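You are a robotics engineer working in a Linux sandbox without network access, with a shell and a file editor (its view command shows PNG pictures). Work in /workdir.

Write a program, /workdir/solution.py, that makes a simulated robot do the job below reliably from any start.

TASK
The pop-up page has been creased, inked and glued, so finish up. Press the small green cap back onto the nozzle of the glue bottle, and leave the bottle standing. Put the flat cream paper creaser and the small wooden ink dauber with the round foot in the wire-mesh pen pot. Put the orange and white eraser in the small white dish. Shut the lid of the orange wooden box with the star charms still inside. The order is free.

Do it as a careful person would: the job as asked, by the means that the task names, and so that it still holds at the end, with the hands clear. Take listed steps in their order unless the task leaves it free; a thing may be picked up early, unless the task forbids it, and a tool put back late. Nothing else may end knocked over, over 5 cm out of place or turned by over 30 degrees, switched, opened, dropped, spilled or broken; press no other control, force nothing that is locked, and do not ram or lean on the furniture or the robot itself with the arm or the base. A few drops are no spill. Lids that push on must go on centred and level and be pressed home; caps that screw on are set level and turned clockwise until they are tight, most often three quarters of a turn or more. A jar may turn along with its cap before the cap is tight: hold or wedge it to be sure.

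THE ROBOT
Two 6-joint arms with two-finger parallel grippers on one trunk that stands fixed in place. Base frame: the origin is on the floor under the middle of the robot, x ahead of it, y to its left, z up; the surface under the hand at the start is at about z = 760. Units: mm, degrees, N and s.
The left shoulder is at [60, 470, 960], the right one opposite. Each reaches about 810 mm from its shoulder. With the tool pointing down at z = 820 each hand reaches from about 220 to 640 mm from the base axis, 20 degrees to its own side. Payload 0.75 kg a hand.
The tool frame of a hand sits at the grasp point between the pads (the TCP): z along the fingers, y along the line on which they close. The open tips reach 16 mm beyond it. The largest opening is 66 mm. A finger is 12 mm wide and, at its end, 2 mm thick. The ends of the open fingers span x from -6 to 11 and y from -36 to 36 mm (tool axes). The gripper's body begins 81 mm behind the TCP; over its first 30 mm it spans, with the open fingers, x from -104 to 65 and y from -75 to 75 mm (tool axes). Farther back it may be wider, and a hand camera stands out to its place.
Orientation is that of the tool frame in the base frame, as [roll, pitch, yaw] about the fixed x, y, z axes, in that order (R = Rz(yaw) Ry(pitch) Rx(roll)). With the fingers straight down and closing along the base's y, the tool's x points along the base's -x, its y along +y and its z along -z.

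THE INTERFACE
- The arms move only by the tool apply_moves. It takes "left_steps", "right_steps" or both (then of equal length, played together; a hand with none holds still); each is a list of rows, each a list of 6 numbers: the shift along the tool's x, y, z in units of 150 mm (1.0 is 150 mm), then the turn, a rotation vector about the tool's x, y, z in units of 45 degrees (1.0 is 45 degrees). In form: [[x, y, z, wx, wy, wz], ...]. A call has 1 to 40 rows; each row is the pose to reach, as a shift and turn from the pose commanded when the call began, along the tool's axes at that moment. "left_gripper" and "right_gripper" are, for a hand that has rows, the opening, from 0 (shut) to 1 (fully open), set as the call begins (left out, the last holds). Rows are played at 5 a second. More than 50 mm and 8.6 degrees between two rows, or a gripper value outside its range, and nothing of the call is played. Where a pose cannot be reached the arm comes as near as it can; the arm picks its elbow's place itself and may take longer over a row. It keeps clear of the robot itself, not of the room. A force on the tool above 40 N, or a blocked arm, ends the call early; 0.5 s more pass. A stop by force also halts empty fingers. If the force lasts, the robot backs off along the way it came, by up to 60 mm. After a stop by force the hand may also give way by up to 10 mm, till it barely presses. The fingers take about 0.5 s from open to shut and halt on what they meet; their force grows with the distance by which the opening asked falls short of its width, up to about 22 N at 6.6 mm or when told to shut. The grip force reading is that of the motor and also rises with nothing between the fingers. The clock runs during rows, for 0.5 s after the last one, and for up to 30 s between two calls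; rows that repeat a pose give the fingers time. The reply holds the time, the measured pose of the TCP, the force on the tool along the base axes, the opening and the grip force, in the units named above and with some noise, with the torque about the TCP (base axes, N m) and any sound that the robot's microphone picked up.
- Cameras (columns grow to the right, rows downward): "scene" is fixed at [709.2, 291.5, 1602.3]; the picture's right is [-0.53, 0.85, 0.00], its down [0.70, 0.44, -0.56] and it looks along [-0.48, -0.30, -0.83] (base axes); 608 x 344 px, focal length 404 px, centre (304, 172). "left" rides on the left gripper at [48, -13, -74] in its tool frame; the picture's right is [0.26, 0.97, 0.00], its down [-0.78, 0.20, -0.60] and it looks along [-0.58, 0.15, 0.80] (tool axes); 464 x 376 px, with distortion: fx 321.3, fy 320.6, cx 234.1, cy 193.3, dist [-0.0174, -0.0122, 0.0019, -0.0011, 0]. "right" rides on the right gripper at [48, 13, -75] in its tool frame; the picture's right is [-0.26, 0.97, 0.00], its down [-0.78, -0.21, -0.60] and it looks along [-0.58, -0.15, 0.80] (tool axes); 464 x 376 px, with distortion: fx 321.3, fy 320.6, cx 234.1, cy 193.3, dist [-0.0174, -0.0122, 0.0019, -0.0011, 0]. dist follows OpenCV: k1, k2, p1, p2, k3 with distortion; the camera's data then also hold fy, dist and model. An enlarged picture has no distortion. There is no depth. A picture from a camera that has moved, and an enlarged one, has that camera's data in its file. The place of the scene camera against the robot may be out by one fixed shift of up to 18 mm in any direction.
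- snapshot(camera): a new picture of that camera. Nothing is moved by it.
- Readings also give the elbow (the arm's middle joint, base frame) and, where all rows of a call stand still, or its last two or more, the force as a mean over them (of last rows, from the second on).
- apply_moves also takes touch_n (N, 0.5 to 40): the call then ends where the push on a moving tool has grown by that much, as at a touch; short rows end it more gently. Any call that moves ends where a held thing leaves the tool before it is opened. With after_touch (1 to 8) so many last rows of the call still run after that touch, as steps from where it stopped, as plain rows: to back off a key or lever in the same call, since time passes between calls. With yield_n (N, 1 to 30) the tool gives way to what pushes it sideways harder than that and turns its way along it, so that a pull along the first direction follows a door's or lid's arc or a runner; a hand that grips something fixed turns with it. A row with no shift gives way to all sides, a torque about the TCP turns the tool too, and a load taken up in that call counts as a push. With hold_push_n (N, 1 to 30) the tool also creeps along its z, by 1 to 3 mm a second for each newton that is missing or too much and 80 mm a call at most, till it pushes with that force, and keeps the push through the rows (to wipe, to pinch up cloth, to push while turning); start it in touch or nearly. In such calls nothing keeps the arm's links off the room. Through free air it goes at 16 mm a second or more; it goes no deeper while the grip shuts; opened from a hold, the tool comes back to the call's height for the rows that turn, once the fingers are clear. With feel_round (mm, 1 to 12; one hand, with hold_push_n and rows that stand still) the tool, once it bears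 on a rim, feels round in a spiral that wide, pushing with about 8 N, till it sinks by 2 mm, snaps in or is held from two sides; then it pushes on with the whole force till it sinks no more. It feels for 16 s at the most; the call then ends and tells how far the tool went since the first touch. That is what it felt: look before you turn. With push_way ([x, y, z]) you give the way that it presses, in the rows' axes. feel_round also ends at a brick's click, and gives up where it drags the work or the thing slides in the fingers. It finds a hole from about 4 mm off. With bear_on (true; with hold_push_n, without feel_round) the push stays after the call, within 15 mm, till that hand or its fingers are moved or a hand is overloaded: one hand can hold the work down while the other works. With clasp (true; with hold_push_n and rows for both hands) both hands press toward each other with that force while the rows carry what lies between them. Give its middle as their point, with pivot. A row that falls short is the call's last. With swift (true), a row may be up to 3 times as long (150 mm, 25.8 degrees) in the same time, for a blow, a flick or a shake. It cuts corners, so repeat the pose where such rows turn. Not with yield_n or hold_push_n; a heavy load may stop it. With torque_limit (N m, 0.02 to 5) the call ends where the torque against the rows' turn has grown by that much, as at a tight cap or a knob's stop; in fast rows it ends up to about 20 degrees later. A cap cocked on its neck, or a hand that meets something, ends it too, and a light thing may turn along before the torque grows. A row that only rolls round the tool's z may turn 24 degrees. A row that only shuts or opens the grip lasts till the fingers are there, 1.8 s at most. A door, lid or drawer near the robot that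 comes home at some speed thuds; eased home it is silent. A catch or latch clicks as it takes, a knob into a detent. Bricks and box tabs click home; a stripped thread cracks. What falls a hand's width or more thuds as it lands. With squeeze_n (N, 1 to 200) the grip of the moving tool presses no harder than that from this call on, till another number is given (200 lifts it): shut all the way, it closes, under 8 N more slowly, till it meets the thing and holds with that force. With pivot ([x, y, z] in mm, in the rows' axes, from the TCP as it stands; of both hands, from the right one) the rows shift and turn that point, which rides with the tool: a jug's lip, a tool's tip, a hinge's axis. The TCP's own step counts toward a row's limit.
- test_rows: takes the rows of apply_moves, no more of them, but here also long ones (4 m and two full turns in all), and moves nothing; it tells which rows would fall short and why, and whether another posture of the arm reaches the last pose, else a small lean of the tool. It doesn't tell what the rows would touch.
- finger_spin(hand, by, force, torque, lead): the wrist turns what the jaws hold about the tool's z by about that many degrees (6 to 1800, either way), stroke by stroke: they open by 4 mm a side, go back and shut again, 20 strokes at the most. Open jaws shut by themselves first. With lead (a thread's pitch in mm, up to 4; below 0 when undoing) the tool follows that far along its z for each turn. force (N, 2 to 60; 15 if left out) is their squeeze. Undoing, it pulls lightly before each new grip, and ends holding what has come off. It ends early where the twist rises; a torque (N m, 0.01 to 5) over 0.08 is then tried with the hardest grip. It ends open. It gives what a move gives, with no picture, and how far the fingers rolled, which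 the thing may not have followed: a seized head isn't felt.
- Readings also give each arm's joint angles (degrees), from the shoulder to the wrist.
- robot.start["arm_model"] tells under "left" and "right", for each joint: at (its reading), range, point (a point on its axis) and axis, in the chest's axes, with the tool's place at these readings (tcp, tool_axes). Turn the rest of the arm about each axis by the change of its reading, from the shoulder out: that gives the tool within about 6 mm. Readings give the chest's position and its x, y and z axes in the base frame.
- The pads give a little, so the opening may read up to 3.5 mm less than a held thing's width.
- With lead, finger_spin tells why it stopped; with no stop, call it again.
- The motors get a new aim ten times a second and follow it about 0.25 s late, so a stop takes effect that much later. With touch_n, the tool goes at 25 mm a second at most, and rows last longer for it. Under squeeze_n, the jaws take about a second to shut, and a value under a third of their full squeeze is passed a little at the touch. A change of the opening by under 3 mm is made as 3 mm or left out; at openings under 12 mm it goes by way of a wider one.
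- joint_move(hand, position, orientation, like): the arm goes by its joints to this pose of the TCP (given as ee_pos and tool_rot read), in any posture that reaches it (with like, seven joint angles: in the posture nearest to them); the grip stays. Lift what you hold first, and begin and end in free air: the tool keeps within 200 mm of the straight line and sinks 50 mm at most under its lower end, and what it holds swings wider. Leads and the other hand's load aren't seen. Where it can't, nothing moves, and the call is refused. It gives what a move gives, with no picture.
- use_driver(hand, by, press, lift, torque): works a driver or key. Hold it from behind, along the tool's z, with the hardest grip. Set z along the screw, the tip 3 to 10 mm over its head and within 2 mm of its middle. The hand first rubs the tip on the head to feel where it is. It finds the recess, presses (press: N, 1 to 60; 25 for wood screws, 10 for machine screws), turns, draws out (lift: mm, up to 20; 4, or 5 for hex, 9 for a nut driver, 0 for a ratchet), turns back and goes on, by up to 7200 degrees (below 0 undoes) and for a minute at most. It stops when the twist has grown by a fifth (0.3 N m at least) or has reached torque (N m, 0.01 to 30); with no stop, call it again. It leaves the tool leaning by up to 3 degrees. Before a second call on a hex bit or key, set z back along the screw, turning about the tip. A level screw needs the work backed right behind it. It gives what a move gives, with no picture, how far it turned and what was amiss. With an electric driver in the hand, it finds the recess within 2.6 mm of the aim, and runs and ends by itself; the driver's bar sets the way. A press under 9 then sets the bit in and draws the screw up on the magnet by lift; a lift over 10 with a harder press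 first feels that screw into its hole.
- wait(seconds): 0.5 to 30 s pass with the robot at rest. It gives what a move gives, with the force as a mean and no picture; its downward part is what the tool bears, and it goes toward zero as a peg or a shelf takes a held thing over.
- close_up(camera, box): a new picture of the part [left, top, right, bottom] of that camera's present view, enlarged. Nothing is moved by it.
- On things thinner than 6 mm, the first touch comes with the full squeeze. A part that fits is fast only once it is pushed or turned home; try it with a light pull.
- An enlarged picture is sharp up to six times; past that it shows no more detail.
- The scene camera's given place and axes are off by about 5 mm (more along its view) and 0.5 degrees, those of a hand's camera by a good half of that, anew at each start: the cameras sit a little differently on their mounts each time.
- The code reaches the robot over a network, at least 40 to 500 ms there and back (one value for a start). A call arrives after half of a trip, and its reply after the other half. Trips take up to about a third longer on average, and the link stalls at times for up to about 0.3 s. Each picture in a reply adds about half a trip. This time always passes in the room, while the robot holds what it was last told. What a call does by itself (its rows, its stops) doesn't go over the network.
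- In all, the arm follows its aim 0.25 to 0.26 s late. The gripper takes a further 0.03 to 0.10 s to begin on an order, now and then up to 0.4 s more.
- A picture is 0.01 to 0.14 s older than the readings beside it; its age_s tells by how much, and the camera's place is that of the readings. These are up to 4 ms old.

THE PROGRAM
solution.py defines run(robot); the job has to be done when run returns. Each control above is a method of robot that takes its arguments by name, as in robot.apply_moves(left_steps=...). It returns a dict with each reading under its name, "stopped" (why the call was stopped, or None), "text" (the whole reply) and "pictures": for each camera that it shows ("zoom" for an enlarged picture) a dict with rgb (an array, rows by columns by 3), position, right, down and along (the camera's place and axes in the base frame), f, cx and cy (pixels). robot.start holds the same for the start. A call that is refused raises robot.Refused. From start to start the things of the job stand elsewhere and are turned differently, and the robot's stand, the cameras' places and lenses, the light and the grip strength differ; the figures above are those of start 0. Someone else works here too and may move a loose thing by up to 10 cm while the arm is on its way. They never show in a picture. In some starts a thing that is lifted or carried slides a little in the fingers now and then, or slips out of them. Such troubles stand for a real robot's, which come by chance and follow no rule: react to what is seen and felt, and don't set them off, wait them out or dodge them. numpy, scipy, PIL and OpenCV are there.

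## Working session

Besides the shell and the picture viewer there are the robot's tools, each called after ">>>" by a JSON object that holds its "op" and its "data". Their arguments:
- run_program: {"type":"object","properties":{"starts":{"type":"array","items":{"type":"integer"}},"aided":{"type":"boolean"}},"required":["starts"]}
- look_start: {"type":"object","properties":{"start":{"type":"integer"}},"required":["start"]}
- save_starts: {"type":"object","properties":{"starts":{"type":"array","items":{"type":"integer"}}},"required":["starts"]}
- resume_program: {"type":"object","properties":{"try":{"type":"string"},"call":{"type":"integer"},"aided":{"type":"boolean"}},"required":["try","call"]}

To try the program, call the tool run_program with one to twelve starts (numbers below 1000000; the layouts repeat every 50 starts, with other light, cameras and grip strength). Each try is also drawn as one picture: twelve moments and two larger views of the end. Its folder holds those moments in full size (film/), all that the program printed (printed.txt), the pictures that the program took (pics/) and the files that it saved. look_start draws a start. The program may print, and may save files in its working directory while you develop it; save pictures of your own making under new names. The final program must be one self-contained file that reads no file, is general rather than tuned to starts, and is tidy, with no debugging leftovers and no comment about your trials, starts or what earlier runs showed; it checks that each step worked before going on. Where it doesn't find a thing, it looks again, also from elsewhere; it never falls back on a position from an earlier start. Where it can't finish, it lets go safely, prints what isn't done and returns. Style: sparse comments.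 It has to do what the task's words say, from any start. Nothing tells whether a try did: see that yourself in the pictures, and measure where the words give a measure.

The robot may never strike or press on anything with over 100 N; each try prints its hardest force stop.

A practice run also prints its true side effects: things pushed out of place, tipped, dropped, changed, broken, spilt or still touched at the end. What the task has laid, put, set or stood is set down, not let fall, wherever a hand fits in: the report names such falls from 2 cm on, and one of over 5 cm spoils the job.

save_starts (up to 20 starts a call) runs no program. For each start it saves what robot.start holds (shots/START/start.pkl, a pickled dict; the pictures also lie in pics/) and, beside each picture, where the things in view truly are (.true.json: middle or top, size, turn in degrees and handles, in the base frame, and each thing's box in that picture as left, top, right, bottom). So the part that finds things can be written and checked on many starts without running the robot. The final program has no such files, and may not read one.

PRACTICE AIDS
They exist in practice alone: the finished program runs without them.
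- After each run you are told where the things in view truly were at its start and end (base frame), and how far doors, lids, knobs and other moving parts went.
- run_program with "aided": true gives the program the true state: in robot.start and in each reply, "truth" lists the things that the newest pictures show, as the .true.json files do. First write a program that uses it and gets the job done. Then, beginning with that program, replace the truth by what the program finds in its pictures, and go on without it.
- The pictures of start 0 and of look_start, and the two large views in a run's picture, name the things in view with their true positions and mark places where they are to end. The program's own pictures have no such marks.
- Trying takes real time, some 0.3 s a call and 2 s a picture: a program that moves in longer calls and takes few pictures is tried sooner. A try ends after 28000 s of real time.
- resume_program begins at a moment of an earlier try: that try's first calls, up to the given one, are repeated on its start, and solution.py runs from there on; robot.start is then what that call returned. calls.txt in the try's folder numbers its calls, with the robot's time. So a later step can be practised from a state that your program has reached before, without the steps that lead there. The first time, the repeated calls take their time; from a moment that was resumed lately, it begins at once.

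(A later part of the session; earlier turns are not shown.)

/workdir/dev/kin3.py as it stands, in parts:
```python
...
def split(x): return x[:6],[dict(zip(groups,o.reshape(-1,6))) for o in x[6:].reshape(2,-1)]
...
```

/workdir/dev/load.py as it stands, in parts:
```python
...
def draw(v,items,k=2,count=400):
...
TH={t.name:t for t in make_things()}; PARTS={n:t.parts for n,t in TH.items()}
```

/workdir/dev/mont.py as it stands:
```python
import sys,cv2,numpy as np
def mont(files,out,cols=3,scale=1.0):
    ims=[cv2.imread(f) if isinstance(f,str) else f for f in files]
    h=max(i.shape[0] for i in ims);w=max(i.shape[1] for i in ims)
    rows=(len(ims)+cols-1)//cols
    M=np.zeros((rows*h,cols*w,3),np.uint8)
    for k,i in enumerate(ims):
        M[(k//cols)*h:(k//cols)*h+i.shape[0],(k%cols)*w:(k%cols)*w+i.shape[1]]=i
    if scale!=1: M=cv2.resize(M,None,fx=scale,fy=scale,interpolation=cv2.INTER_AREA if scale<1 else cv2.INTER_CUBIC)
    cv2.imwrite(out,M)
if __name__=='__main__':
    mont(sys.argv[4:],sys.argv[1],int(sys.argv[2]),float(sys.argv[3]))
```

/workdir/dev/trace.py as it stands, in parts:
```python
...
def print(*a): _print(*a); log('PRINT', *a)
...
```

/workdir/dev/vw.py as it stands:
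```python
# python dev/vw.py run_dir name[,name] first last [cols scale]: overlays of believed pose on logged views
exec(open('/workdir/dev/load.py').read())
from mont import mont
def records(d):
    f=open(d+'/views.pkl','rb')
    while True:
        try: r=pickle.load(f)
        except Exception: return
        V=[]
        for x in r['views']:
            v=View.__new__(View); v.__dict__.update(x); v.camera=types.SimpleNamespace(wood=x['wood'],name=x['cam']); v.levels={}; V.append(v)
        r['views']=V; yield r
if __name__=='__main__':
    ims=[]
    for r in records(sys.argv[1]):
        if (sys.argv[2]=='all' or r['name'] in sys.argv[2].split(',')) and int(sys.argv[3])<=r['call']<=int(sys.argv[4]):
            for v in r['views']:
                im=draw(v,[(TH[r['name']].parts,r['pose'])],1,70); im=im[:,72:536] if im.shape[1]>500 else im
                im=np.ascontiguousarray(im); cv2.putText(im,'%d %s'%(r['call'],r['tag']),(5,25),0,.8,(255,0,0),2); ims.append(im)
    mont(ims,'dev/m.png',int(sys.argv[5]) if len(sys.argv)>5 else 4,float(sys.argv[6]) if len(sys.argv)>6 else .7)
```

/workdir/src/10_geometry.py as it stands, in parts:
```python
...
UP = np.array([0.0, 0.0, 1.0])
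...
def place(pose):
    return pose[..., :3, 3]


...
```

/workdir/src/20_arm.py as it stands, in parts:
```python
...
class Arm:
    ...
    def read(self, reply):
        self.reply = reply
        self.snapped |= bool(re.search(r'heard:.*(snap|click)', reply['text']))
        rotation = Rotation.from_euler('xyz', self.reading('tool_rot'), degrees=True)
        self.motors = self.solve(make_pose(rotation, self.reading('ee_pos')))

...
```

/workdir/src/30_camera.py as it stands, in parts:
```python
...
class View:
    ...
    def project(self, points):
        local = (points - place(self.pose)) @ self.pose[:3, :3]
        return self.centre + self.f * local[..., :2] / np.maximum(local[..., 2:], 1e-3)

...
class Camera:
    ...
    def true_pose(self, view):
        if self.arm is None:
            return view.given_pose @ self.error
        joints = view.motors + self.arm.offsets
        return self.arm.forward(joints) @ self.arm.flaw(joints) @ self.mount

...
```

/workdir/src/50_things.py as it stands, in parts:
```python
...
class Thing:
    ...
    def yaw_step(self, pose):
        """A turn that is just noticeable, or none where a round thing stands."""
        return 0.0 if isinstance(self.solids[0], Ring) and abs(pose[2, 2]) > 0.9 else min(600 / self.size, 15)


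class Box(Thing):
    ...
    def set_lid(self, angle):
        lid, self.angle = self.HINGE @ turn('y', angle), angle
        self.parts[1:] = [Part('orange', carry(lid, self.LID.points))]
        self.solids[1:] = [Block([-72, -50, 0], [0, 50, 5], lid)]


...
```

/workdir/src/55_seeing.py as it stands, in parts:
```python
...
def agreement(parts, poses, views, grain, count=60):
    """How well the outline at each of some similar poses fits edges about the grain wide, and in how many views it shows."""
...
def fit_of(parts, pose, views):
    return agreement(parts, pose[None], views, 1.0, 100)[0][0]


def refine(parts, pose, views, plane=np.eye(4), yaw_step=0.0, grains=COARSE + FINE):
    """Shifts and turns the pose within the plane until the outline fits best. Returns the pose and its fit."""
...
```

>>> {"op": "run_program", "data": {"starts": [14,15,16,17,18,19,20,21], "aided": true}}

```text
start 14: the program ran to its end; ended at 506 s after 269 calls; force stops 0; side effects: none; picture: runs/022_start14/film.png
truly, at the start (base frame, mm): eraser middle [299.0, -173.0, 766.0], turned 19.0 degrees; trinket dish middle [281.0, -22.0, 773.0], turned -116.0 degrees; glue bottle middle [419.0, -188.0, 845.0], turned 179.0 degrees; ink dauber middle [473.0, 145.0, 795.0], turned -20.0 degrees; pen pot middle [448.0, 34.0, 809.0], turned 82.0 degrees; trinket box lid middle [480.0, -280.0, 821.0], turned to 110.0 degrees (shut 0.0, open 110.0); bone folder middle [354.0, 142.0, 763.0], turned 101.0 degrees; glue cap middle [450.0, -80.0, 771.0], turned -90.0 degrees; wooden trinket box middle [430.0, -280.0, 774.0], turned -90.0 degrees; star charm middle [422.0, -252.0, 765.0], turned -81.0 degrees; star charm middle [423.0, -310.0, 765.0],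 turned -41.0 degrees; star charm middle [438.0, -281.0, 765.0], turned -61.0 degrees; sailing boat chipboard shape middle [548.0, -17.0, 775.0], turned -90.0 degrees; seahorse chipboard shape middle [560.0, 49.0, 775.0], turned -90.0 degrees; lighthouse chipboard shape middle [562.0, 20.0, 775.0], turned -90.0 degrees; kelp chipboard shape middle [550.0, -61.0, 775.0], turned -90.0 degrees
truly, at the end (base frame, mm): eraser middle [281.0, -23.0, 771.0], turned -42.0 degrees; trinket dish middle [281.0, -22.0, 773.0], turned -116.0 degrees; glue bottle middle [419.0, -188.0, 845.0], turned 179.0 degrees; ink dauber middle [463.0, 22.0, 801.0], turned -51.0 degrees; pen pot middle [447.0, 35.0, 809.0], turned 83.0 degrees; trinket box lid middle [429.0, -280.0, 791.0], turned to -0.0 degrees (shut 0.0, open 110.0); bone folder middle [454.0, 31.0, 826.0], turned -30.0 degrees; glue cap middle [419.0, -188.0, 922.0], turned -94.0 degrees; wooden trinket box middle [430.0, -280.0, 774.0], turned -90.0 degrees
truly, parts that move: trinket box lid turns from 0 (shut) to 110 (open) degrees: 110 at the start, -0 to 110 on the way, -0 at the end; journal cover turns from 0 (shut) to 190 (open) degrees: -0 at the start, -0 to -0 on the way, -0 at the end; first journal insert turns from 0 (shut) to 180 (open) degrees: -0 at the start, -0 to -0 on the way, -0 at the end; second journal insert turns from 0 (shut) to 175 (open) degrees: -0 at the start, -0 to -0 on the way, -0 at the end; third journal insert turns from 0 (shut) to 160 (open) degrees: -0 at the start, -0 to -0 on the way, -0 at the end
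Trying again: the way is not free.
All done.

start 15: the program ran to its end; ended at 499 s after 310 calls; force stops 0; side effects: none; picture: runs/022_start15/film.png
truly, at the start (base frame, mm): eraser middle [318.0, -80.0, 766.0], turned 130.0 degrees; trinket dish middle [295.0, 58.0, 773.0], turned 31.0 degrees; glue bottle middle [438.0, -81.0, 845.0], turned 76.0 degrees; ink dauber middle [409.0, 318.0, 795.0], turned -84.0 degrees; pen pot middle [453.0, 147.0, 809.0], turned 3.0 degrees; trinket box lid middle [480.0, -180.0, 821.0], turned to 110.0 degrees (shut 0.0, open 110.0); bone folder middle [302.0, 345.0, 763.0], turned -129.0 degrees; glue cap middle [450.0, 20.0, 771.0], turned -90.0 degrees; star charm middle [422.0, -152.0, 765.0], turned -81.0 degrees; seahorse chipboard shape middle [560.0, 149.0, 775.0], turned -90.0 degrees; wooden trinket box middle [430.0, -180.0, 774.0], turned -90.0 degrees; sailing boat chipboard shape middle [548.0, 83.0, 775.0], turned -90.0 degrees; lighthouse chipboard shape middle [562.0, 120.0, 775.0], turned -90.0 degrees; star charm middle [439.0, -181.0, 765.0], turned -61.0 degrees; star charm middle [423.0, -210.0, 765.0], turned -41.0 degrees; kelp chipboard shape middle [550.0, 39.0, 775.0], turned -90.0 degrees
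truly, at the end (base frame, mm): eraser middle [295.0, 57.0, 771.0], turned 85.0 degrees; trinket dish middle [295.0, 57.0, 773.0], turned 31.0 degrees; glue bottle middle [438.0, -81.0, 845.0], turned 76.0 degrees; ink dauber middle [454.0, 132.0, 799.0], turned -179.0 degrees; pen pot middle [452.0, 146.0, 809.0], turned 3.0 degrees; trinket box lid middle [429.0, -181.0, 791.0], turned to -0.0 degrees (shut 0.0, open 110.0); bone folder middle [459.0, 145.0, 828.0], turned -48.0 degrees
truly, parts that move: trinket box lid turns from 0 (shut) to 110 (open) degrees: 110 at the start, -0 to 110 on the way, -0 at the end; journal cover turns from 0 (shut) to 190 (open) degrees: -0 at the start, -0 to -0 on the way, -0 at the end; first journal insert turns from 0 (shut) to 180 (open) degrees: -0 at the start, -0 to -0 on the way, -0 at the end; second journal insert turns from 0 (shut) to 175 (open) degrees: -0 at the start, -0 to -0 on the way, -0 at the end; third journal insert turns from 0 (shut) to 160 (open) degrees: -0 at the start, -0 to -0 on the way, -0 at the end; stapler arm turns from 0 (shut) to 7 (open) degrees: -0 at the start, -0 to -0 on the way, -0 at the end
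Trying again: the cap missed the nozzle.
Trying again: the cap missed the nozzle.
Trying again: something has shifted.
All done.

start 16: the program ran to its end; ended at 507 s after 280 calls; force stops 0; side effects: none; picture: runs/022_start16/film.png
truly, at the start (base frame, mm): eraser middle [368.0, -242.0, 766.0], turned 20.0 degrees; trinket dish middle [320.0, -123.0, 773.0], turned -179.0 degrees; glue bottle middle [484.0, -163.0, 845.0], turned 117.0 degrees; ink dauber middle [476.0, 122.0, 795.0], turned 9.0 degrees; pen pot middle [485.0, 4.0, 809.0], turned 45.0 degrees; trinket box lid middle [530.0, -280.0, 821.0], turned to 110.0 degrees (shut 0.0, open 110.0); bone folder middle [365.0, 157.0, 763.0], turned -44.0 degrees; glue cap middle [500.0, -80.0, 771.0], turned -90.0 degrees; seahorse chipboard shape middle [610.0, 49.0, 775.0], turned -90.0 degrees; wooden trinket box middle [480.0, -280.0, 774.0], turned -90.0 degrees; star charm middle [472.0, -252.0, 765.0], turned -81.0 degrees; sailing boat chipboard shape middle [598.0, -17.0, 775.0], turned -90.0 degrees; star charm middle [473.0, -310.0, 765.0], turned -41.0 degrees; lighthouse chipboard shape middle [612.0, 20.0, 775.0], turned -90.0 degrees; star charm middle [488.0, -281.0, 765.0], turned -61.0 degrees; kelp chipboard shape middle [600.0, -61.0, 775.0], turned -90.0 degrees
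truly, at the end (base frame, mm): eraser middle [320.0, -123.0, 771.0], turned 141.0 degrees; trinket dish middle [320.0, -123.0, 773.0], turned -179.0 degrees; glue bottle middle [484.0, -163.0, 845.0], turned 117.0 degrees; ink dauber middle [500.0, -10.0, 800.0], turned -42.0 degrees; pen pot middle [484.0, 6.0, 809.0], turned 45.0 degrees; trinket box lid middle [479.0, -280.0, 791.0], turned to -0.0 degrees (shut 0.0, open 110.0); bone folder middle [492.0, 2.0, 826.0], turned -26.0 degrees; glue cap middle [484.0, -163.0, 922.0], turned -126.0 degrees; wooden trinket box middle [480.0, -280.0, 774.0], turned -90.0 degrees
truly, parts that move: trinket box lid turns from 0 (shut) to 110 (open) degrees: 110 at the start, -0 to 110 on the way, -0 at the end; journal cover turns from 0 (shut) to 190 (open) degrees: -0 at the start, -0 to -0 on the way, -0 at the end; first journal insert turns from 0 (shut) to 180 (open) degrees: -0 at the start, -0 to -0 on the way, -0 at the end; second journal insert turns from 0 (shut) to 175 (open) degrees: -0 at the start, -0 to -0 on the way, -0 at the end; third journal insert turns from 0 (shut) to 160 (open) degrees: -0 at the start, -0 to -0 on the way, -0 at the end
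Trying again: something has shifted.
All done.

start 17: the program ran to its end; ended at 522 s after 294 calls; force stops 0; side effects: none; picture: runs/022_start17/film.png
truly, at the start (base frame, mm): eraser middle [328.0, -107.0, 766.0], turned -1.0 degrees; trinket dish middle [332.0, 14.0, 773.0], turned 76.0 degrees; glue bottle middle [474.0, -114.0, 845.0], turned -58.0 degrees; ink dauber middle [474.0, 286.0, 795.0], turned -18.0 degrees; pen pot middle [429.0, 158.0, 809.0], turned -99.0 degrees; trinket box lid middle [480.0, -230.0, 821.0], turned to 110.0 degrees (shut 0.0, open 110.0); bone folder middle [317.0, 254.0, 763.0], turned 85.0 degrees; star charm middle [422.0, -202.0, 765.0], turned -81.0 degrees; wooden trinket box middle [430.0, -230.0, 774.0], turned -90.0 degrees; star charm middle [439.0, -231.0, 765.0], turned -61.0 degrees; star charm middle [423.0, -260.0, 765.0], turned -41.0 degrees; glue cap middle [450.0, -30.0, 771.0], turned -90.0 degrees; seahorse chipboard shape middle [560.0, 99.0, 775.0], turned -90.0 degrees; sailing boat chipboard shape middle [548.0, 33.0, 775.0], turned -90.0 degrees; lighthouse chipboard shape middle [562.0, 70.0, 775.0], turned -90.0 degrees; kelp chipboard shape middle [550.0, -11.0, 775.0], turned -90.0 degrees
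truly, at the end (base frame, mm): eraser middle [332.0, 13.0, 771.0], turned 20.0 degrees; trinket dish middle [332.0, 14.0, 773.0], turned 76.0 degrees; glue bottle middle [474.0, -114.0, 845.0], turned -58.0 degrees; ink dauber middle [450.0, 162.0, 800.0], turned -129.0 degrees; pen pot middle [428.0, 158.0, 809.0], turned -99.0 degrees; trinket box lid middle [429.0, -230.0, 791.0], turned to -0.0 degrees (shut 0.0, open 110.0); bone folder middle [437.0, 157.0, 827.0], turned 0.0 degrees; wooden trinket box middle [429.0, -230.0, 774.0], turned -90.0 degrees
truly, parts that move: trinket box lid turns from 0 (shut) to 110 (open) degrees: 110 at the start, -0 to 110 on the way, -0 at the end; journal cover turns from 0 (shut) to 190 (open) degrees: -0 at the start, -0 to -0 on the way, -0 at the end; first journal insert turns from 0 (shut) to 180 (open) degrees: -0 at the start, -0 to -0 on the way, -0 at the end; second journal insert turns from 0 (shut) to 175 (open) degrees: -0 at the start, -0 to -0 on the way, -0 at the end; third journal insert turns from 0 (shut) to 160 (open) degrees: -0 at the start, -0 to -0 on the way, -0 at the end; stapler arm turns from 0 (shut) to 7 (open) degrees: -0 at the start, -0 to -0 on the way, -0 at the end
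Trying again: the eraser is not where it was.
All done.

start 18: the program ran to its end; ended at 564 s after 281 calls; force stops 0; side effects: none; picture: runs/022_start18/film.png
truly, at the start (base frame, mm): eraser middle [308.0, -144.0, 766.0], turned -104.0 degrees; trinket dish middle [380.0, 169.0, 773.0], turned -127.0 degrees; glue bottle middle [503.0, -76.0, 845.0], turned 125.0 degrees; ink dauber middle [495.0, 222.0, 795.0], turned 127.0 degrees; pen pot middle [505.0, 130.0, 809.0], turned -90.0 degrees; trinket box lid middle [530.0, -180.0, 821.0], turned to 110.0 degrees (shut 0.0, open 110.0); bone folder middle [466.0, 314.0, 763.0], turned -165.0 degrees; star charm middle [472.0, -152.0, 765.0], turned -81.0 degrees; wooden trinket box middle [480.0, -180.0, 774.0], turned -90.0 degrees; star charm middle [473.0, -210.0, 765.0], turned -41.0 degrees; star charm middle [489.0, -181.0, 765.0], turned -61.0 degrees; sailing boat chipboard shape middle [598.0, 83.0, 775.0], turned -90.0 degrees; seahorse chipboard shape middle [610.0, 149.0, 775.0], turned -90.0 degrees; lighthouse chipboard shape middle [612.0, 120.0, 775.0], turned -90.0 degrees; kelp chipboard shape middle [600.0, 40.0, 775.0], turned -90.0 degrees; kelp sticker middle [593.0, -104.0, 774.0], its own corners [[579.0, -75.0, 774.0], [579.0, -132.0, 774.0], [607.0, -132.0, 774.0], [607.0, -75.0, 774.0]], 100% lying open
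truly, at the end (base frame, mm): eraser middle [380.0, 170.0, 771.0], turned 12.0 degrees; trinket dish middle [380.0, 169.0, 773.0], turned -127.0 degrees; glue bottle middle [505.0, -75.0, 845.0], turned 126.0 degrees; ink dauber middle [523.0, 135.0, 801.0], turned -115.0 degrees; pen pot middle [505.0, 130.0, 809.0], turned -90.0 degrees; trinket box lid middle [480.0, -179.0, 791.0], turned to -0.0 degrees (shut 0.0, open 110.0); bone folder middle [512.0, 127.0, 827.0], turned -3.0 degrees
truly, parts that move: trinket box lid turns from 0 (shut) to 110 (open) degrees: 110 at the start, -0 to 110 on the way, -0 at the end; journal cover turns from 0 (shut) to 190 (open) degrees: -0 at the start, -0 to -0 on the way, -0 at the end; first journal insert turns from 0 (shut) to 180 (open) degrees: -0 at the start, -0 to -0 on the way, -0 at the end; second journal insert turns from 0 (shut) to 175 (open) degrees: -0 at the start, -0 to -0 on the way, -0 at the end; third journal insert turns from 0 (shut) to 160 (open) degrees: -0 at the start, -0 to -0 on the way, -0 at the end; stapler arm turns from 0 (shut) to 7 (open) degrees: -0 at the start, -0 to -0 on the way, -0 at the end
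Trying again: the cap missed the nozzle.
All done.

start 19: the program ran to its end; ended at 465 s after 270 calls; force stops 0; side effects: none; picture: runs/022_start19/film.png
truly, at the start (base frame, mm): eraser middle [286.0, -73.0, 766.0], turned 173.0 degrees; trinket dish middle [278.0, 76.0, 773.0], turned -164.0 degrees; glue bottle middle [397.0, 8.0, 845.0], turned -100.0 degrees; ink dauber middle [440.0, 283.0, 795.0], turned -58.0 degrees; pen pot middle [455.0, 130.0, 809.0], turned -90.0 degrees; trinket box lid middle [480.0, -180.0, 821.0], turned to 110.0 degrees (shut 0.0, open 110.0); bone folder middle [284.0, 260.0, 763.0], turned 133.0 degrees; star charm middle [422.0, -152.0, 765.0], turned -81.0 degrees; wooden trinket box middle [430.0, -180.0, 774.0], turned -90.0 degrees; star charm middle [439.0, -181.0, 765.0], turned -61.0 degrees; star charm middle [423.0, -210.0, 765.0], turned -41.0 degrees; glue cap middle [450.0, 20.0, 771.0], turned -90.0 degrees; kelp sticker middle [543.0, -104.0, 774.0], its own corners [[529.0, -75.0, 774.0], [529.0, -132.0, 774.0], [557.0, -132.0, 774.0], [557.0, -75.0, 774.0]], 100% lying open; fair winds sticker middle [576.0, -104.0, 774.0], its own corners [[564.0, -75.0, 774.0], [564.0, -132.0, 774.0], [588.0, -132.0, 774.0], [588.0, -75.0, 774.0]], 100% lying open; starfish sticker middle [571.0, -42.0, 774.0], its own corners [[551.0, -16.0, 774.0], [551.0, -68.0, 774.0], [601.0, -68.0, 774.0], [601.0, -16.0, 774.0]], 100% lying open; kelp chipboard shape middle [550.0, 40.0, 775.0], turned -90.0 degrees
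truly, at the end (base frame, mm): eraser middle [278.0, 76.0, 771.0], turned 32.0 degrees; trinket dish middle [278.0, 76.0, 773.0], turned -164.0 degrees; glue bottle middle [397.0, 8.0, 845.0], turned -100.0 degrees; ink dauber middle [476.0, 138.0, 800.0], turned -48.0 degrees; pen pot middle [455.0, 130.0, 809.0], turned -90.0 degrees; trinket box lid middle [430.0, -180.0, 791.0], turned to -0.0 degrees (shut 0.0, open 110.0); bone folder middle [464.0, 128.0, 826.0], turned -175.0 degrees
truly, parts that move: trinket box lid turns from 0 (shut) to 110 (open) degrees: 110 at the start, -0 to 110 on the way, -0 at the end; journal cover turns from 0 (shut) to 190 (open) degrees: -0 at the start, -0 to -0 on the way, -0 at the end; first journal insert turns from 0 (shut) to 180 (open) degrees: -0 at the start, -0 to -0 on the way, -0 at the end; second journal insert turns from 0 (shut) to 175 (open) degrees: -0 at the start, -0 to -0 on the way, -0 at the end; stapler arm turns from 0 (shut) to 7 (open) degrees: -0 at the start, -0 to -0 on the way, -0 at the end; third journal insert turns from 0 (shut) to 160 (open) degrees: -0 at the start, -0 to -0 on the way, -0 at the end
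Trying again: something has shifted.
All done.

start 20: the program ran to its end; ended at 486 s after 269 calls; force stops 0; side effects: none; picture: runs/022_start20/film.png
truly, at the start (base frame, mm): eraser middle [423.0, -134.0, 766.0], turned -28.0 degrees; trinket dish middle [343.0, 27.0, 773.0], turned -35.0 degrees; glue bottle middle [524.0, -84.0, 845.0], turned 2.0 degrees; ink dauber middle [474.0, 203.0, 795.0], turned 119.0 degrees; pen pot middle [491.0, 94.0, 809.0], turned 75.0 degrees; trinket box lid middle [530.0, -230.0, 821.0], turned to 110.0 degrees (shut 0.0, open 110.0); bone folder middle [395.0, 293.0, 763.0], turned 83.0 degrees; star charm middle [472.0, -202.0, 765.0], turned -81.0 degrees; wooden trinket box middle [480.0, -230.0, 774.0], turned -90.0 degrees; star charm middle [473.0, -260.0, 765.0], turned -41.0 degrees; star charm middle [489.0, -231.0, 765.0], turned -61.0 degrees; glue cap middle [500.0, -30.0, 771.0], turned -90.0 degrees; kelp sticker middle [593.0, -154.0, 774.0], its own corners [[579.0, -125.0, 774.0], [579.0, -182.0, 774.0], [607.0, -182.0, 774.0], [607.0, -125.0, 774.0]], 100% lying open; fair winds sticker middle [626.0, -154.0, 774.0], its own corners [[614.0, -125.0, 774.0], [614.0, -182.0, 774.0], [638.0, -182.0, 774.0], [638.0, -125.0, 774.0]], 100% lying open; starfish sticker middle [621.0, -92.0, 774.0], its own corners [[601.0, -66.0, 774.0], [601.0, -118.0, 774.0], [651.0, -118.0, 774.0], [651.0, -66.0, 774.0]], 100% lying open; kelp chipboard shape middle [600.0, -11.0, 775.0], turned -90.0 degrees
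truly, at the end (base frame, mm): eraser middle [343.0, 27.0, 771.0], turned 44.0 degrees; trinket dish middle [343.0, 27.0, 773.0], turned -34.0 degrees; glue bottle middle [525.0, -87.0, 845.0], turned 2.0 degrees; ink dauber middle [512.0, 86.0, 800.0], turned -155.0 degrees; pen pot middle [491.0, 94.0, 809.0], turned 75.0 degrees; trinket box lid middle [480.0, -230.0, 791.0], turned to -0.0 degrees (shut 0.0, open 110.0); bone folder middle [497.0, 87.0, 826.0], turned -22.0 degrees
truly, parts that move: trinket box lid turns from 0 (shut) to 110 (open) degrees: 110 at the start, -0 to 110 on the way, -0 at the end; journal cover turns from 0 (shut) to 190 (open) degrees: -0 at the start, -0 to -0 on the way, -0 at the end; first journal insert turns from 0 (shut) to 180 (open) degrees: -0 at the start, -0 to -0 on the way, -0 at the end; second journal insert turns from 0 (shut) to 175 (open) degrees: -0 at the start, -0 to -0 on the way, -0 at the end; third journal insert turns from 0 (shut) to 160 (open) degrees: -0 at the start, -0 to -0 on the way, -0 at the end; stapler arm turns from 0 (shut) to 7 (open) degrees: -0 at the start, -0 to -0 on the way, -0 at the end
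All done.

start 21: the program ran to its end; ended at 945 s after 521 calls; force stops 0; side effects: none; picture: runs/022_start21/film.png
truly, at the start (base frame, mm): eraser middle [301.0, -178.0, 766.0], turned 18.0 degrees; trinket dish middle [316.0, -40.0, 773.0], turned 2.0 degrees; glue bottle middle [473.0, -189.0, 845.0], turned -173.0 degrees; ink dauber middle [465.0, 244.0, 795.0], turned 53.0 degrees; pen pot middle [379.0, 97.0, 809.0], turned 20.0 degrees; trinket box lid middle [480.0, -280.0, 821.0], turned to 110.0 degrees (shut 0.0, open 110.0); bone folder middle [359.0, 244.0, 763.0], turned -86.0 degrees; star charm middle [422.0, -252.0, 765.0], turned -81.0 degrees; wooden trinket box middle [430.0, -280.0, 774.0], turned -90.0 degrees; star charm middle [438.0, -281.0, 765.0], turned -61.0 degrees; star charm middle [423.0, -310.0, 765.0], turned -41.0 degrees; glue cap middle [450.0, -80.0, 771.0], turned -90.0 degrees; kelp sticker middle [543.0, -204.0, 774.0], its own corners [[529.0, -175.0, 774.0], [529.0, -232.0, 774.0], [557.0, -232.0, 774.0], [557.0, -175.0, 774.0]], 100% lying open; fair winds sticker middle [576.0, -204.0, 774.0], its own corners [[564.0, -175.0, 774.0], [564.0, -232.0, 774.0], [588.0, -232.0, 774.0], [588.0, -175.0, 774.0]], 100% lying open; starfish sticker middle [571.0, -142.0, 774.0], its own corners [[551.0, -116.0, 774.0], [551.0, -168.0, 774.0], [601.0, -168.0, 774.0], [601.0, -116.0, 774.0]], 100% lying open; kelp chipboard shape middle [550.0, -61.0, 775.0], turned -90.0 degrees
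truly, at the end (base frame, mm): eraser middle [316.0, -40.0, 771.0], turned -80.0 degrees; trinket dish middle [316.0, -40.0, 773.0], turned 2.0 degrees; glue bottle middle [473.0, -189.0, 845.0], turned -173.0 degrees; ink dauber middle [378.0, 72.0, 799.0], turned 14.0 degrees; pen pot middle [379.0, 92.0, 809.0], turned 21.0 degrees; trinket box lid middle [429.0, -280.0, 791.0], turned to -0.0 degrees (shut 0.0, open 110.0); bone folder middle [385.0, 99.0, 826.0], turned 26.0 degrees; glue cap middle [473.0, -189.0, 922.0], turned -137.0 degrees; wooden trinket box middle [429.0, -280.0, 774.0], turned -90.0 degrees
truly, parts that move: trinket box lid turns from 0 (shut) to 110 (open) degrees: 110 at the start, -0 to 110 on the way, -0 at the end; journal cover turns from 0 (shut) to 190 (open) degrees: -0 at the start, -0 to -0 on the way, -0 at the end; first journal insert turns from 0 (shut) to 180 (open) degrees: -0 at the start, -0 to -0 on the way, -0 at the end; second journal insert turns from 0 (shut) to 175 (open) degrees: -0 at the start, -0 to -0 on the way, -0 at the end; third journal insert turns from 0 (shut) to 160 (open) degrees: -0 at the start, -0 to -0 on the way, -0 at the end
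Trying again: the fingers missed the cap.
Trying again: the fingers missed the cap.
Trying again: the fingers missed the cap.
Trying again: something has shifted.
Trying again: something has shifted.
Trying again: the dauber slipped out of the fingers.
Trying again: the dauber is nowhere to be seen.
Trying again: the dauber is nowhere to be seen.
Trying again: the dauber is nowhere to be seen.
Trying again: the dauber is nowhere to be seen.
Trying again: the dauber is nowhere to be seen.
Trying again: the dauber is nowhere to be seen.
Trying again: the way is not free.
Trying again: the way is not free.
Trying again: the way is not free.
Trying again: the way is not free.
Trying again: the way is not free.
Trying again: the way is not free.
Trying again: the way is not free.
Trying again: the way is not free.
Not done: put the dauber in the pen pot.
```

```bash
cd /workdir
grep -h END runs/022*/trace.txt; sed -n '/plan cap/,/plan creaser/p' runs/022_start21/trace.txt | grep -v "include\|grip 66\|identify dauber False\|nowhere" | cut -c1-175 | head -60
```

```text
END t506 calls 269 real 781 cpu 146 MB 404
END t498 calls 310 real 806 cpu 133 MB 405
END t506 calls 280 real 785 cpu 118 MB 400
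END t521 calls 294 real 783 cpu 134 MB 383
END t563 calls 281 real 786 cpu 116 MB 384
END t464 calls 270 real 732 cpu 122 MB 392
END t485 calls 269 real 755 cpu 119 MB 398
END t945 calls 521 real 1222 cpu 293 MB 403
plan cap OnNozzle 0.4 right [66.1 10.9  0.   0. ]
#135 grip 31 t251 right tip [ 235.1 -471.7 1064. ] F [8.  1.6 5.3] w 30.8
   track cap True [ 0.4 -0.8  0. ] fit 0.20/0.52 call 139 [460.7 -51.5 770.1] y0 t0 true [450.0, -80.0, 771.0] y-90.0 t0 @139
   track cap True [0.  0.4 0. ] fit 0.17/0.52 call 143 [460.7 -51.  770.1] y0 t0 true [450.0, -80.0, 771.0] y-90.0 t0 @143
   approach [66.1 10.9  0.   0. ] cost 0.2 q [ 45. -28.  52.   5.  56. -23.] tilt 11
#152 grip 0 t272 right tip [459.7 -50.4 768.6] F [-11.2 -11.9   2.4] w 0.0
#153 grip 31 t274 right tip [460.  -50.6 768.6] F [ 0.4 -0.9 -0.4] w 31.0
PRINT Trying again: the fingers missed the cap.
plan cap OnNozzle 0.4 right [62.6 11.   0.1  0. ]
#155 grip 31 t281 right tip [457.9 -61.  952.5] F [-15.9 -17.   -5.6] w 31.0
   track cap True [ 0.  -0.3  0. ] fit 0.22/0.52 call 159 [460.7 -51.3 770.1] y0 t0 true [450.0, -80.0, 771.0] y-90.0 t0 @159
   track cap True [-0.4 -0.3  0. ] fit 0.17/0.52 call 163 [460.3 -51.6 770.1] y0 t0 true [450.0, -80.0, 771.0] y-90.0 t0 @163
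   approach [62.6 11.   0.1  0. ] cost 0.2 q [ 45. -28.  52.   4.  55. -19.] tilt 11
#170 grip 0 t297 right tip [460.8 -50.2 766.8] F [-13.6 -16.1   1.8] w 0.0
#171 grip 31 t299 right tip [461.2 -50.4 766.6] F [ 0.  -0.5 -0.3] w 31.0
PRINT Trying again: the fingers missed the cap.
plan cap OnNozzle 0.4 right [80.9 11.3  0.1  0. ]
#173 grip 31 t307 right tip [456.4 -61.4 955.8] F [-11.7 -11.3  -4.8] w 31.0
   track cap True [0.6 0.1 0. ] fit 0.20/0.52 call 177 [460.8 -51.5 770.1] y0 t0 true [450.0, -80.0, 771.0] y-90.0 t0 @177
   track cap True [-0.2 -0.3  0. ] fit 0.17/0.52 call 181 [460.6 -51.8 770.1] y0 t0 true [450.0, -80.0, 771.0] y-90.0 t0 @181
   approach [80.9 11.3  0.1  0. ] cost 0.2 q [ 44. -27.  50.   8.  58. -41.] tilt 11
#195 grip 0 t331 right tip [460.1 -51.7 767.4] F [-17.9 -17.6   2.2] w 0.0
#196 grip 31 t333 right tip [460.3 -51.9 767.2] F [ 0.2  0.2 -0.7] w 31.0
PRINT Trying again: the fingers missed the cap.
plan cap OnNozzle 0.4 right [26.8 11.   0.   0. ]
#198 grip 31 t340 right tip [458.7 -62.1 950.8] F [-17.  -16.8  -5.9] w 31.0
   track dauber True [-21.5   2.7   0. ] fit 0.30/0.42 call 202 [443.1 248.4 792. ] y0 t0 true [465.0, 244.0, 795.0] y53.0 t0 @202
   track cap True [-0.2 -0.1  0. ] fit 0.22/0.52 call 202 [460.4 -51.9 770.1] y0 t0 true [450.0, -80.0, 771.0] y-90.0 t0 @202
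   track cap True [ -9.9 -25.7   0. ] fit 0.36/0.52 call 206 [450.5 -77.5 770.1] y0 t0 true [450.0, -80.0, 771.0] y-90.0 t0 @206
PRINT Trying again: something has shifted.
plan cap OnNozzle 0.4 right [68.5 11.  -0.   0. ]
#208 grip 31 t356 right tip [451.5 -56.6 954.1] F [-5.4 -6.  -1.8] w 31.0
   track cap True [ 0.  -0.6  0. ] fit 0.27/0.52 call 212 [450.5 -78.1 770.1] y0 t0 true [450.0, -80.0, 771.0] y-90.0 t0 @212
   track cap True [0.  0.2 0. ] fit 0.35/0.52 call 216 [450.5 -77.9 770.1] y0 t0 true [450.0, -80.0, 771.0] y-90.0 t0 @216
   approach [68.5 11.  -0.   0. ] cost 0.2 q [ 43. -33.  62.   6.  51. -28.] tilt 11
#225 grip 0 t376 right tip [451.8 -76.6 768.8] F [-12.5 -12.8   2.3] w 10.3
#227 picked t381 right tip [446.4 -87.8 961.5] F [-2.2 -3.8 -9.7] w 10.3
   track bottle True [-0.2  0.   0. ] fit 0.43/0.38 call 231 [ 473.6 -186.2  845. ] y0 t0 true [473.0, -189.0, 845.0] y-173.0 t0 @231
   track bottle True [0.  0.1 0. ] fit 0.43/0.38 call 235 [ 473.6 -186.2  845. ] y0 t0 true [473.0, -189.0, 845.0] y-173.0 t0 @235
   slid [ 0.6  1.6  0.   0.  -0.  -0. ] fit 0.20>0.45 call 237 [ 475.5 -185.4  950.3] y-48 t0 true [475.0, -189.0, 952.0] y-137.0 t1 @237
   approach [-48.3] cost 0.2 q [ 35. -55.  69.  -3.  66.  16.] tilt 10
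   sink to 921.0 [ 471.9 -186.9  918.2] F [-2.3 -0.9  4.1]
   sink to 905.0 [ 472.3 -186.7  912. ] F [-3.7 -2.8 11. ]
   call 244 apply_moves None ['heard: snap']
   press [-1.3, -0.5, 0.0] F11 [1.2, 1.1, -0.9] F21! snapped True z 911.2
#246 grip 22 t400 right tip [ 473.7 -186.2  919.8] F [5.3 3.9 2.7] w 22.3
#247 put t402 right tip [ 472.1 -185.9  950.9] F [-2.2  0.  -9.5] w 22.3
   at [ 473.9 -186.2  921.3] y-48 t1
   track bottle True [ 0.2 -0.2  0. ] fit 0.26/0.38 call 253 [ 473.8 -186.4  845. ] y0 t0 true [473.0, -189.0, 845.0] y-173.0 t0 @253
reached cap True true [473.0, -189.0, 922.0] y-137.0 t0 @253 | true [473.0, -189.0, 845.0] y-173.0 t0 @253
plan dauber StandingInPot 5.3 left [-102.4    1.8   -1.1    1. ]
#254 grip 43 t413 left tip [ 233.7  471.8 1068.1] F [1.5 2.1 1.7] w 43.0
   track dauber True [21.6 -2.5  0. ] fit 0.29/0.42 call 258 [464.7 245.9 792. ] y0 t0 true [465.0, 244.0, 795.0] y53.0 t0 @258
PRINT Trying again: something has shifted.
plan dauber StandingInPot 4.9 left [-46.7   4.1  -0.    1. ]
#259 grip 43 t424 left tip [443.7 248.9 954. ] F [-10.6   6.3  -1.8] w 43.0
   track dauber True [ 0.  -0.3  0. ] fit 0.36/0.42 call 263 [464.7 245.6 792. ] y0 t0 true [465.0, 244.0, 795.0] y53.0 t0 @263
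   track dauber True [-0.2  0.2  0. ] fit 0.41/0.42 call 267 [464.5 245.8 792. ] y0 t0 true [465.0, 244.0, 795.0] y53.0 t0 @267
   approach [-46.7   4.1  -0.    1. ] cost 0.0 q [-29. -50.  82.  -2.  54.  19.] tilt 4
#275 grip 0 t444 left tip [464.7 245.4 817.1] F [12.7 -7.7 -0.5] w 21.2
```

```bash
cd /workdir && export OMP_NUM_THREADS=1; sed -n '/#275 grip/,$p' runs/022_start21/trace.txt | grep -v "include\|grip 66\|nowhere\|not free" | cut -c1-165 | head -22; echo; grep -H "track.*\[ *-\?[0-9][0-9]\+\.\|track [a-z]* True \[[ -.0-9]* -\?[0-9][0-9]\+\.[0-9]* \+0\. \]" runs/022*/trace.txt | awk '{ if ($0 ~ /True \[ *-?[0-9][0-9]+\./ || $0 ~ /True \[ *-?[0-9.]+ +-?[0-9][0-9]+\./) print }' | sed 's/runs.022_//; s/.trace.txt://' | cut -c1-150;  grep -H MOVED runs/022*/trace.txt | grep -v "@[0-9]* \[[0-9.]*, [-0-9.]*, \(771\|922\|79[89]\|80[0-2]\|82[5-9]\)\.0\]" | sed 's/runs.022_//; s/.trace.txt://'
```

```text
#275 grip 0 t444 left tip [464.7 245.4 817.1] F [12.7 -7.7 -0.5] w 21.2
#277 picked t448 left tip [ 461.1  249.6 1011.1] F [-1.8 -0.1 -9.5] w 21.2
   call 278 apply_moves stopped in row 8 (left hand): the held thing left the tool; the commanded pose is now the measured one ['heard: thud']
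#278 STOP t452 left tip [ 378.4   98.  1008.3] F [ 6.9 -8.4  6.1] w 0.0
PRINT Trying again: the dauber slipped out of the fingers.
identify dauber False None 0.42  true [379.0, 87.0, 799.0] y14.0 t0 @308
identify dauber False None 0.42  true [379.0, 87.0, 799.0] y14.0 t0 @336
identify dauber False None 0.42  true [379.0, 87.0, 799.0] y14.0 t0 @364
identify dauber False None 0.42  true [379.0, 87.0, 799.0] y14.0 t0 @392
identify dauber False None 0.42  true [379.0, 87.0, 799.0] y14.0 t0 @420
identify dauber False None 0.42  true [379.0, 87.0, 799.0] y14.0 t0 @448
plan creaser LeaningInPot 4.2 left [-16.9  -4.9   0.3   0.8]
#449 grip 40 t746 left tip [ 232.8  469.5 1063.2] F [ 3.6 -2.4  0.5] w 40.0
   track creaser True [-0.2 -0.1  0. ] fit 0.45/0.67 call 453 [358.9 245.1 763.5] y-86 t0 true [359.0, 244.0, 763.0] y-86.0 t0 @453
   track creaser True [-0.2  0.5  0. ] fit 0.38/0.67 call 457 [358.7 245.6 763.5] y-86 t0 true [359.0, 244.0, 763.0] y-86.0 t0 @457
   approach [-16.9  -4.9   0.3   0.8] cost 0.2 q [-43. -48.  92.   4.  49.  39.] tilt 5
#461 grip 0 t763 left tip [363.4 203.3 759.8] F [ 4.9 -4.4  9.3] w 19.0
#462 picked t767 left tip [362.9 199.  953.3] F [-0.6  1.1 -9.6] w 18.8
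   track pot True [ 0.2 -2.3  0. ] fit 0.51/0.59 call 466 [379.2  96.4 809. ] y0 t0 true [379.0, 95.0, 809.0] y20.0 t0 @466
   track pot True [0.2 0.  0. ] fit 0.49/0.59 call 470 [379.4  96.4 809. ] y0 t0 true [379.0, 95.0, 809.0] y20.0 t0 @470
   slid [-0.2 -0.  -1.9  0.   0.   0. ] fit 0.15>0.26 call 472 [430.5 122.5 940.7] y26 t65 true [430.0, 119.0, 940.0] y27.0 t65 @472
   approach [ 26.3  25.  -22.  -11.1   0.7] cost 4.1 q [ -68.  -40.   76.   63.   77. -123.] tilt 60

start14   track creaser True [-88.8 -23.5   0. ] fit 0.71/0.78 call 230 [270.2 119.4 763.5] y106 t0 true [266.0, 119.0, 763.0] y106.0 t0 @230
start15   track creaser True [ 15.3 -52.8   0. ] fit 0.55/0.78 call 268 [312.9 289.9 763.5] y-128 t0 true [317.0, 292.0, 763.0] y-128.0 t0 @268
start18   track box True [-27.8  -4.8   0. ] fit 0.25/0.45 call 145 [ 453.6 -186.8  776.5] y7 t0 true [480.0, -180.0, 774.0] y-89.0 t0 @145
start18   track box True [27.9  5.4  0. ] fit 0.33/0.45 call 164 [ 481.5 -181.4  776.5] y0 t0 true [480.0, -180.0, 774.0] y-89.0 t0 @164
start19   track eraser True [ 14.2 -53.    0. ] fit 0.47/0.50 call 108 [ 301.1 -123.5  766. ] y175 t0 true [299.0, -126.0, 766.0] y174.0 t0 @108
start21   track cap True [27.9 23.7  0. ] fit 0.30/0.52 call 104 [478.5 -54.2 770.1] y0 t0 true [450.0, -80.0, 771.0] y-90.0 t0 @104
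start21   track cap True [-18.2   3.5   0. ] fit 0.29/0.52 call 121 [460.3 -50.7 770.1] y0 t0 true [450.0, -80.0, 771.0] y-90.0 t0 @121
start21   track dauber True [-21.5   2.7   0. ] fit 0.30/0.42 call 202 [443.1 248.4 792. ] y0 t0 true [465.0, 244.0, 795.0] y53.0 t0 @202
start21   track cap True [ -9.9 -25.7   0. ] fit 0.36/0.52 call 206 [450.5 -77.5 770.1] y0 t0 true [450.0, -80.0, 771.0] y-90.0 t0 @206
start21   track dauber True [21.6 -2.5  0. ] fit 0.29/0.42 call 258 [464.7 245.9 792. ] y0 t0 true [465.0, 244.0, 795.0] y53.0 t0 @258
start14   MOVED bone folder [354.0, 142.0, 763.0] @226 [292.0, 126.0, 763.0] t0 @227
start14   MOVED bone folder [292.0, 126.0, 763.0] @227 [266.0, 119.0, 763.0] t0 @228
start15   MOVED bone folder [302.0, 345.0, 763.0] @264 [311.0, 315.0, 763.0] t0 @265
start15   MOVED bone folder [311.0, 315.0, 763.0] @265 [317.0, 292.0, 763.0] t0 @266
start16   MOVED bone folder [365.0, 157.0, 763.0] @255 [369.0, 160.0, 763.0] t0 @256
start17   MOVED eraser [328.0, -107.0, 766.0] @105 [287.0, -163.0, 766.0] t0 @106
start17   MOVED eraser [287.0, -163.0, 766.0] @106 [270.0, -187.0, 766.0] t0 @107
start18   MOVED eraser [308.0, -144.0, 766.0] @116 [303.0, -146.0, 766.0] t0 @117
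start19   MOVED eraser [286.0, -73.0, 766.0] @104 [299.0, -123.0, 766.0] t0 @105
```

```bash
cd /workdir && export OMP_NUM_THREADS=1; cat > dev/tr1.py <<'EOF'
exec(open('/workdir/dev/vw.py').read().split("if __name__")[0])
ims=[]; TH['box'].set_lid(0)
for d,calls in (('runs/022_start21',(104,139,202)),('runs/022_start18',(145,))):
  for r in records(d):
    if r['tag']=='track' and r['call'] in calls and not (r['call']==202 and r['name']=='cap') and not (r['call']==104 and r['name']!='cap'):
        t=TH[r['name']]; V=r['views']; P=refine(t.parts,true_pose(t.name,r['truth']),V,yaw_step=t.yaw_step(r['pose']))[0]
        print(d[5:],r['call'],t.name,'true',['%.2f/%.1f'%(fit_of(t.parts,P,[v]),agreement(t.parts,P[None],[v],1)[1][0]) for v in V],'false',['%.2f/%.1f'%(fit_of(t.parts,r['pose'],[v]),agreement(t.parts,r['pose'][None],[v],1)[1][0]) for v in V])
        for v in V[:2]:
            u=(v.project(place(P)+10*UP)*2).astype(int).clip(0,v.size*2); im=draw(v,[(t.parts,r['pose'])],2,20)
            ims.append(cv2.copyMakeBorder(im,150,150,150,150,0)[u[1]:u[1]+300,u[0]:u[0]+300])
mont(ims,'dev/m.png',4,.8)
EOF
python dev/tr1.py
```

```text
022_start21 104 cap true ['0.00/1.0', '0.51/0.4', '0.00/0.0'] false ['0.30/1.0', '0.00/0.0', '0.00/0.0']
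022_start21 139 cap true ['0.00/1.0', '0.00/0.0', '0.33/1.0'] false ['0.27/1.0', '0.00/0.6', '0.19/1.0']
022_start21 202 dauber true ['0.12/0.7', '0.00/0.0', '0.00/0.0'] false ['0.30/0.4', '0.00/0.0', '0.00/0.0']
022_start18 145 box true ['0.18/0.8', '0.00/0.0', '0.00/0.0'] false ['0.25/0.8', '0.00/0.0', '0.00/0.0']
022_start18 145 cap true ['0.02/0.7', '0.00/0.0', '0.31/1.0'] false ['0.02/0.7', '0.00/0.0', '0.30/1.0']
```

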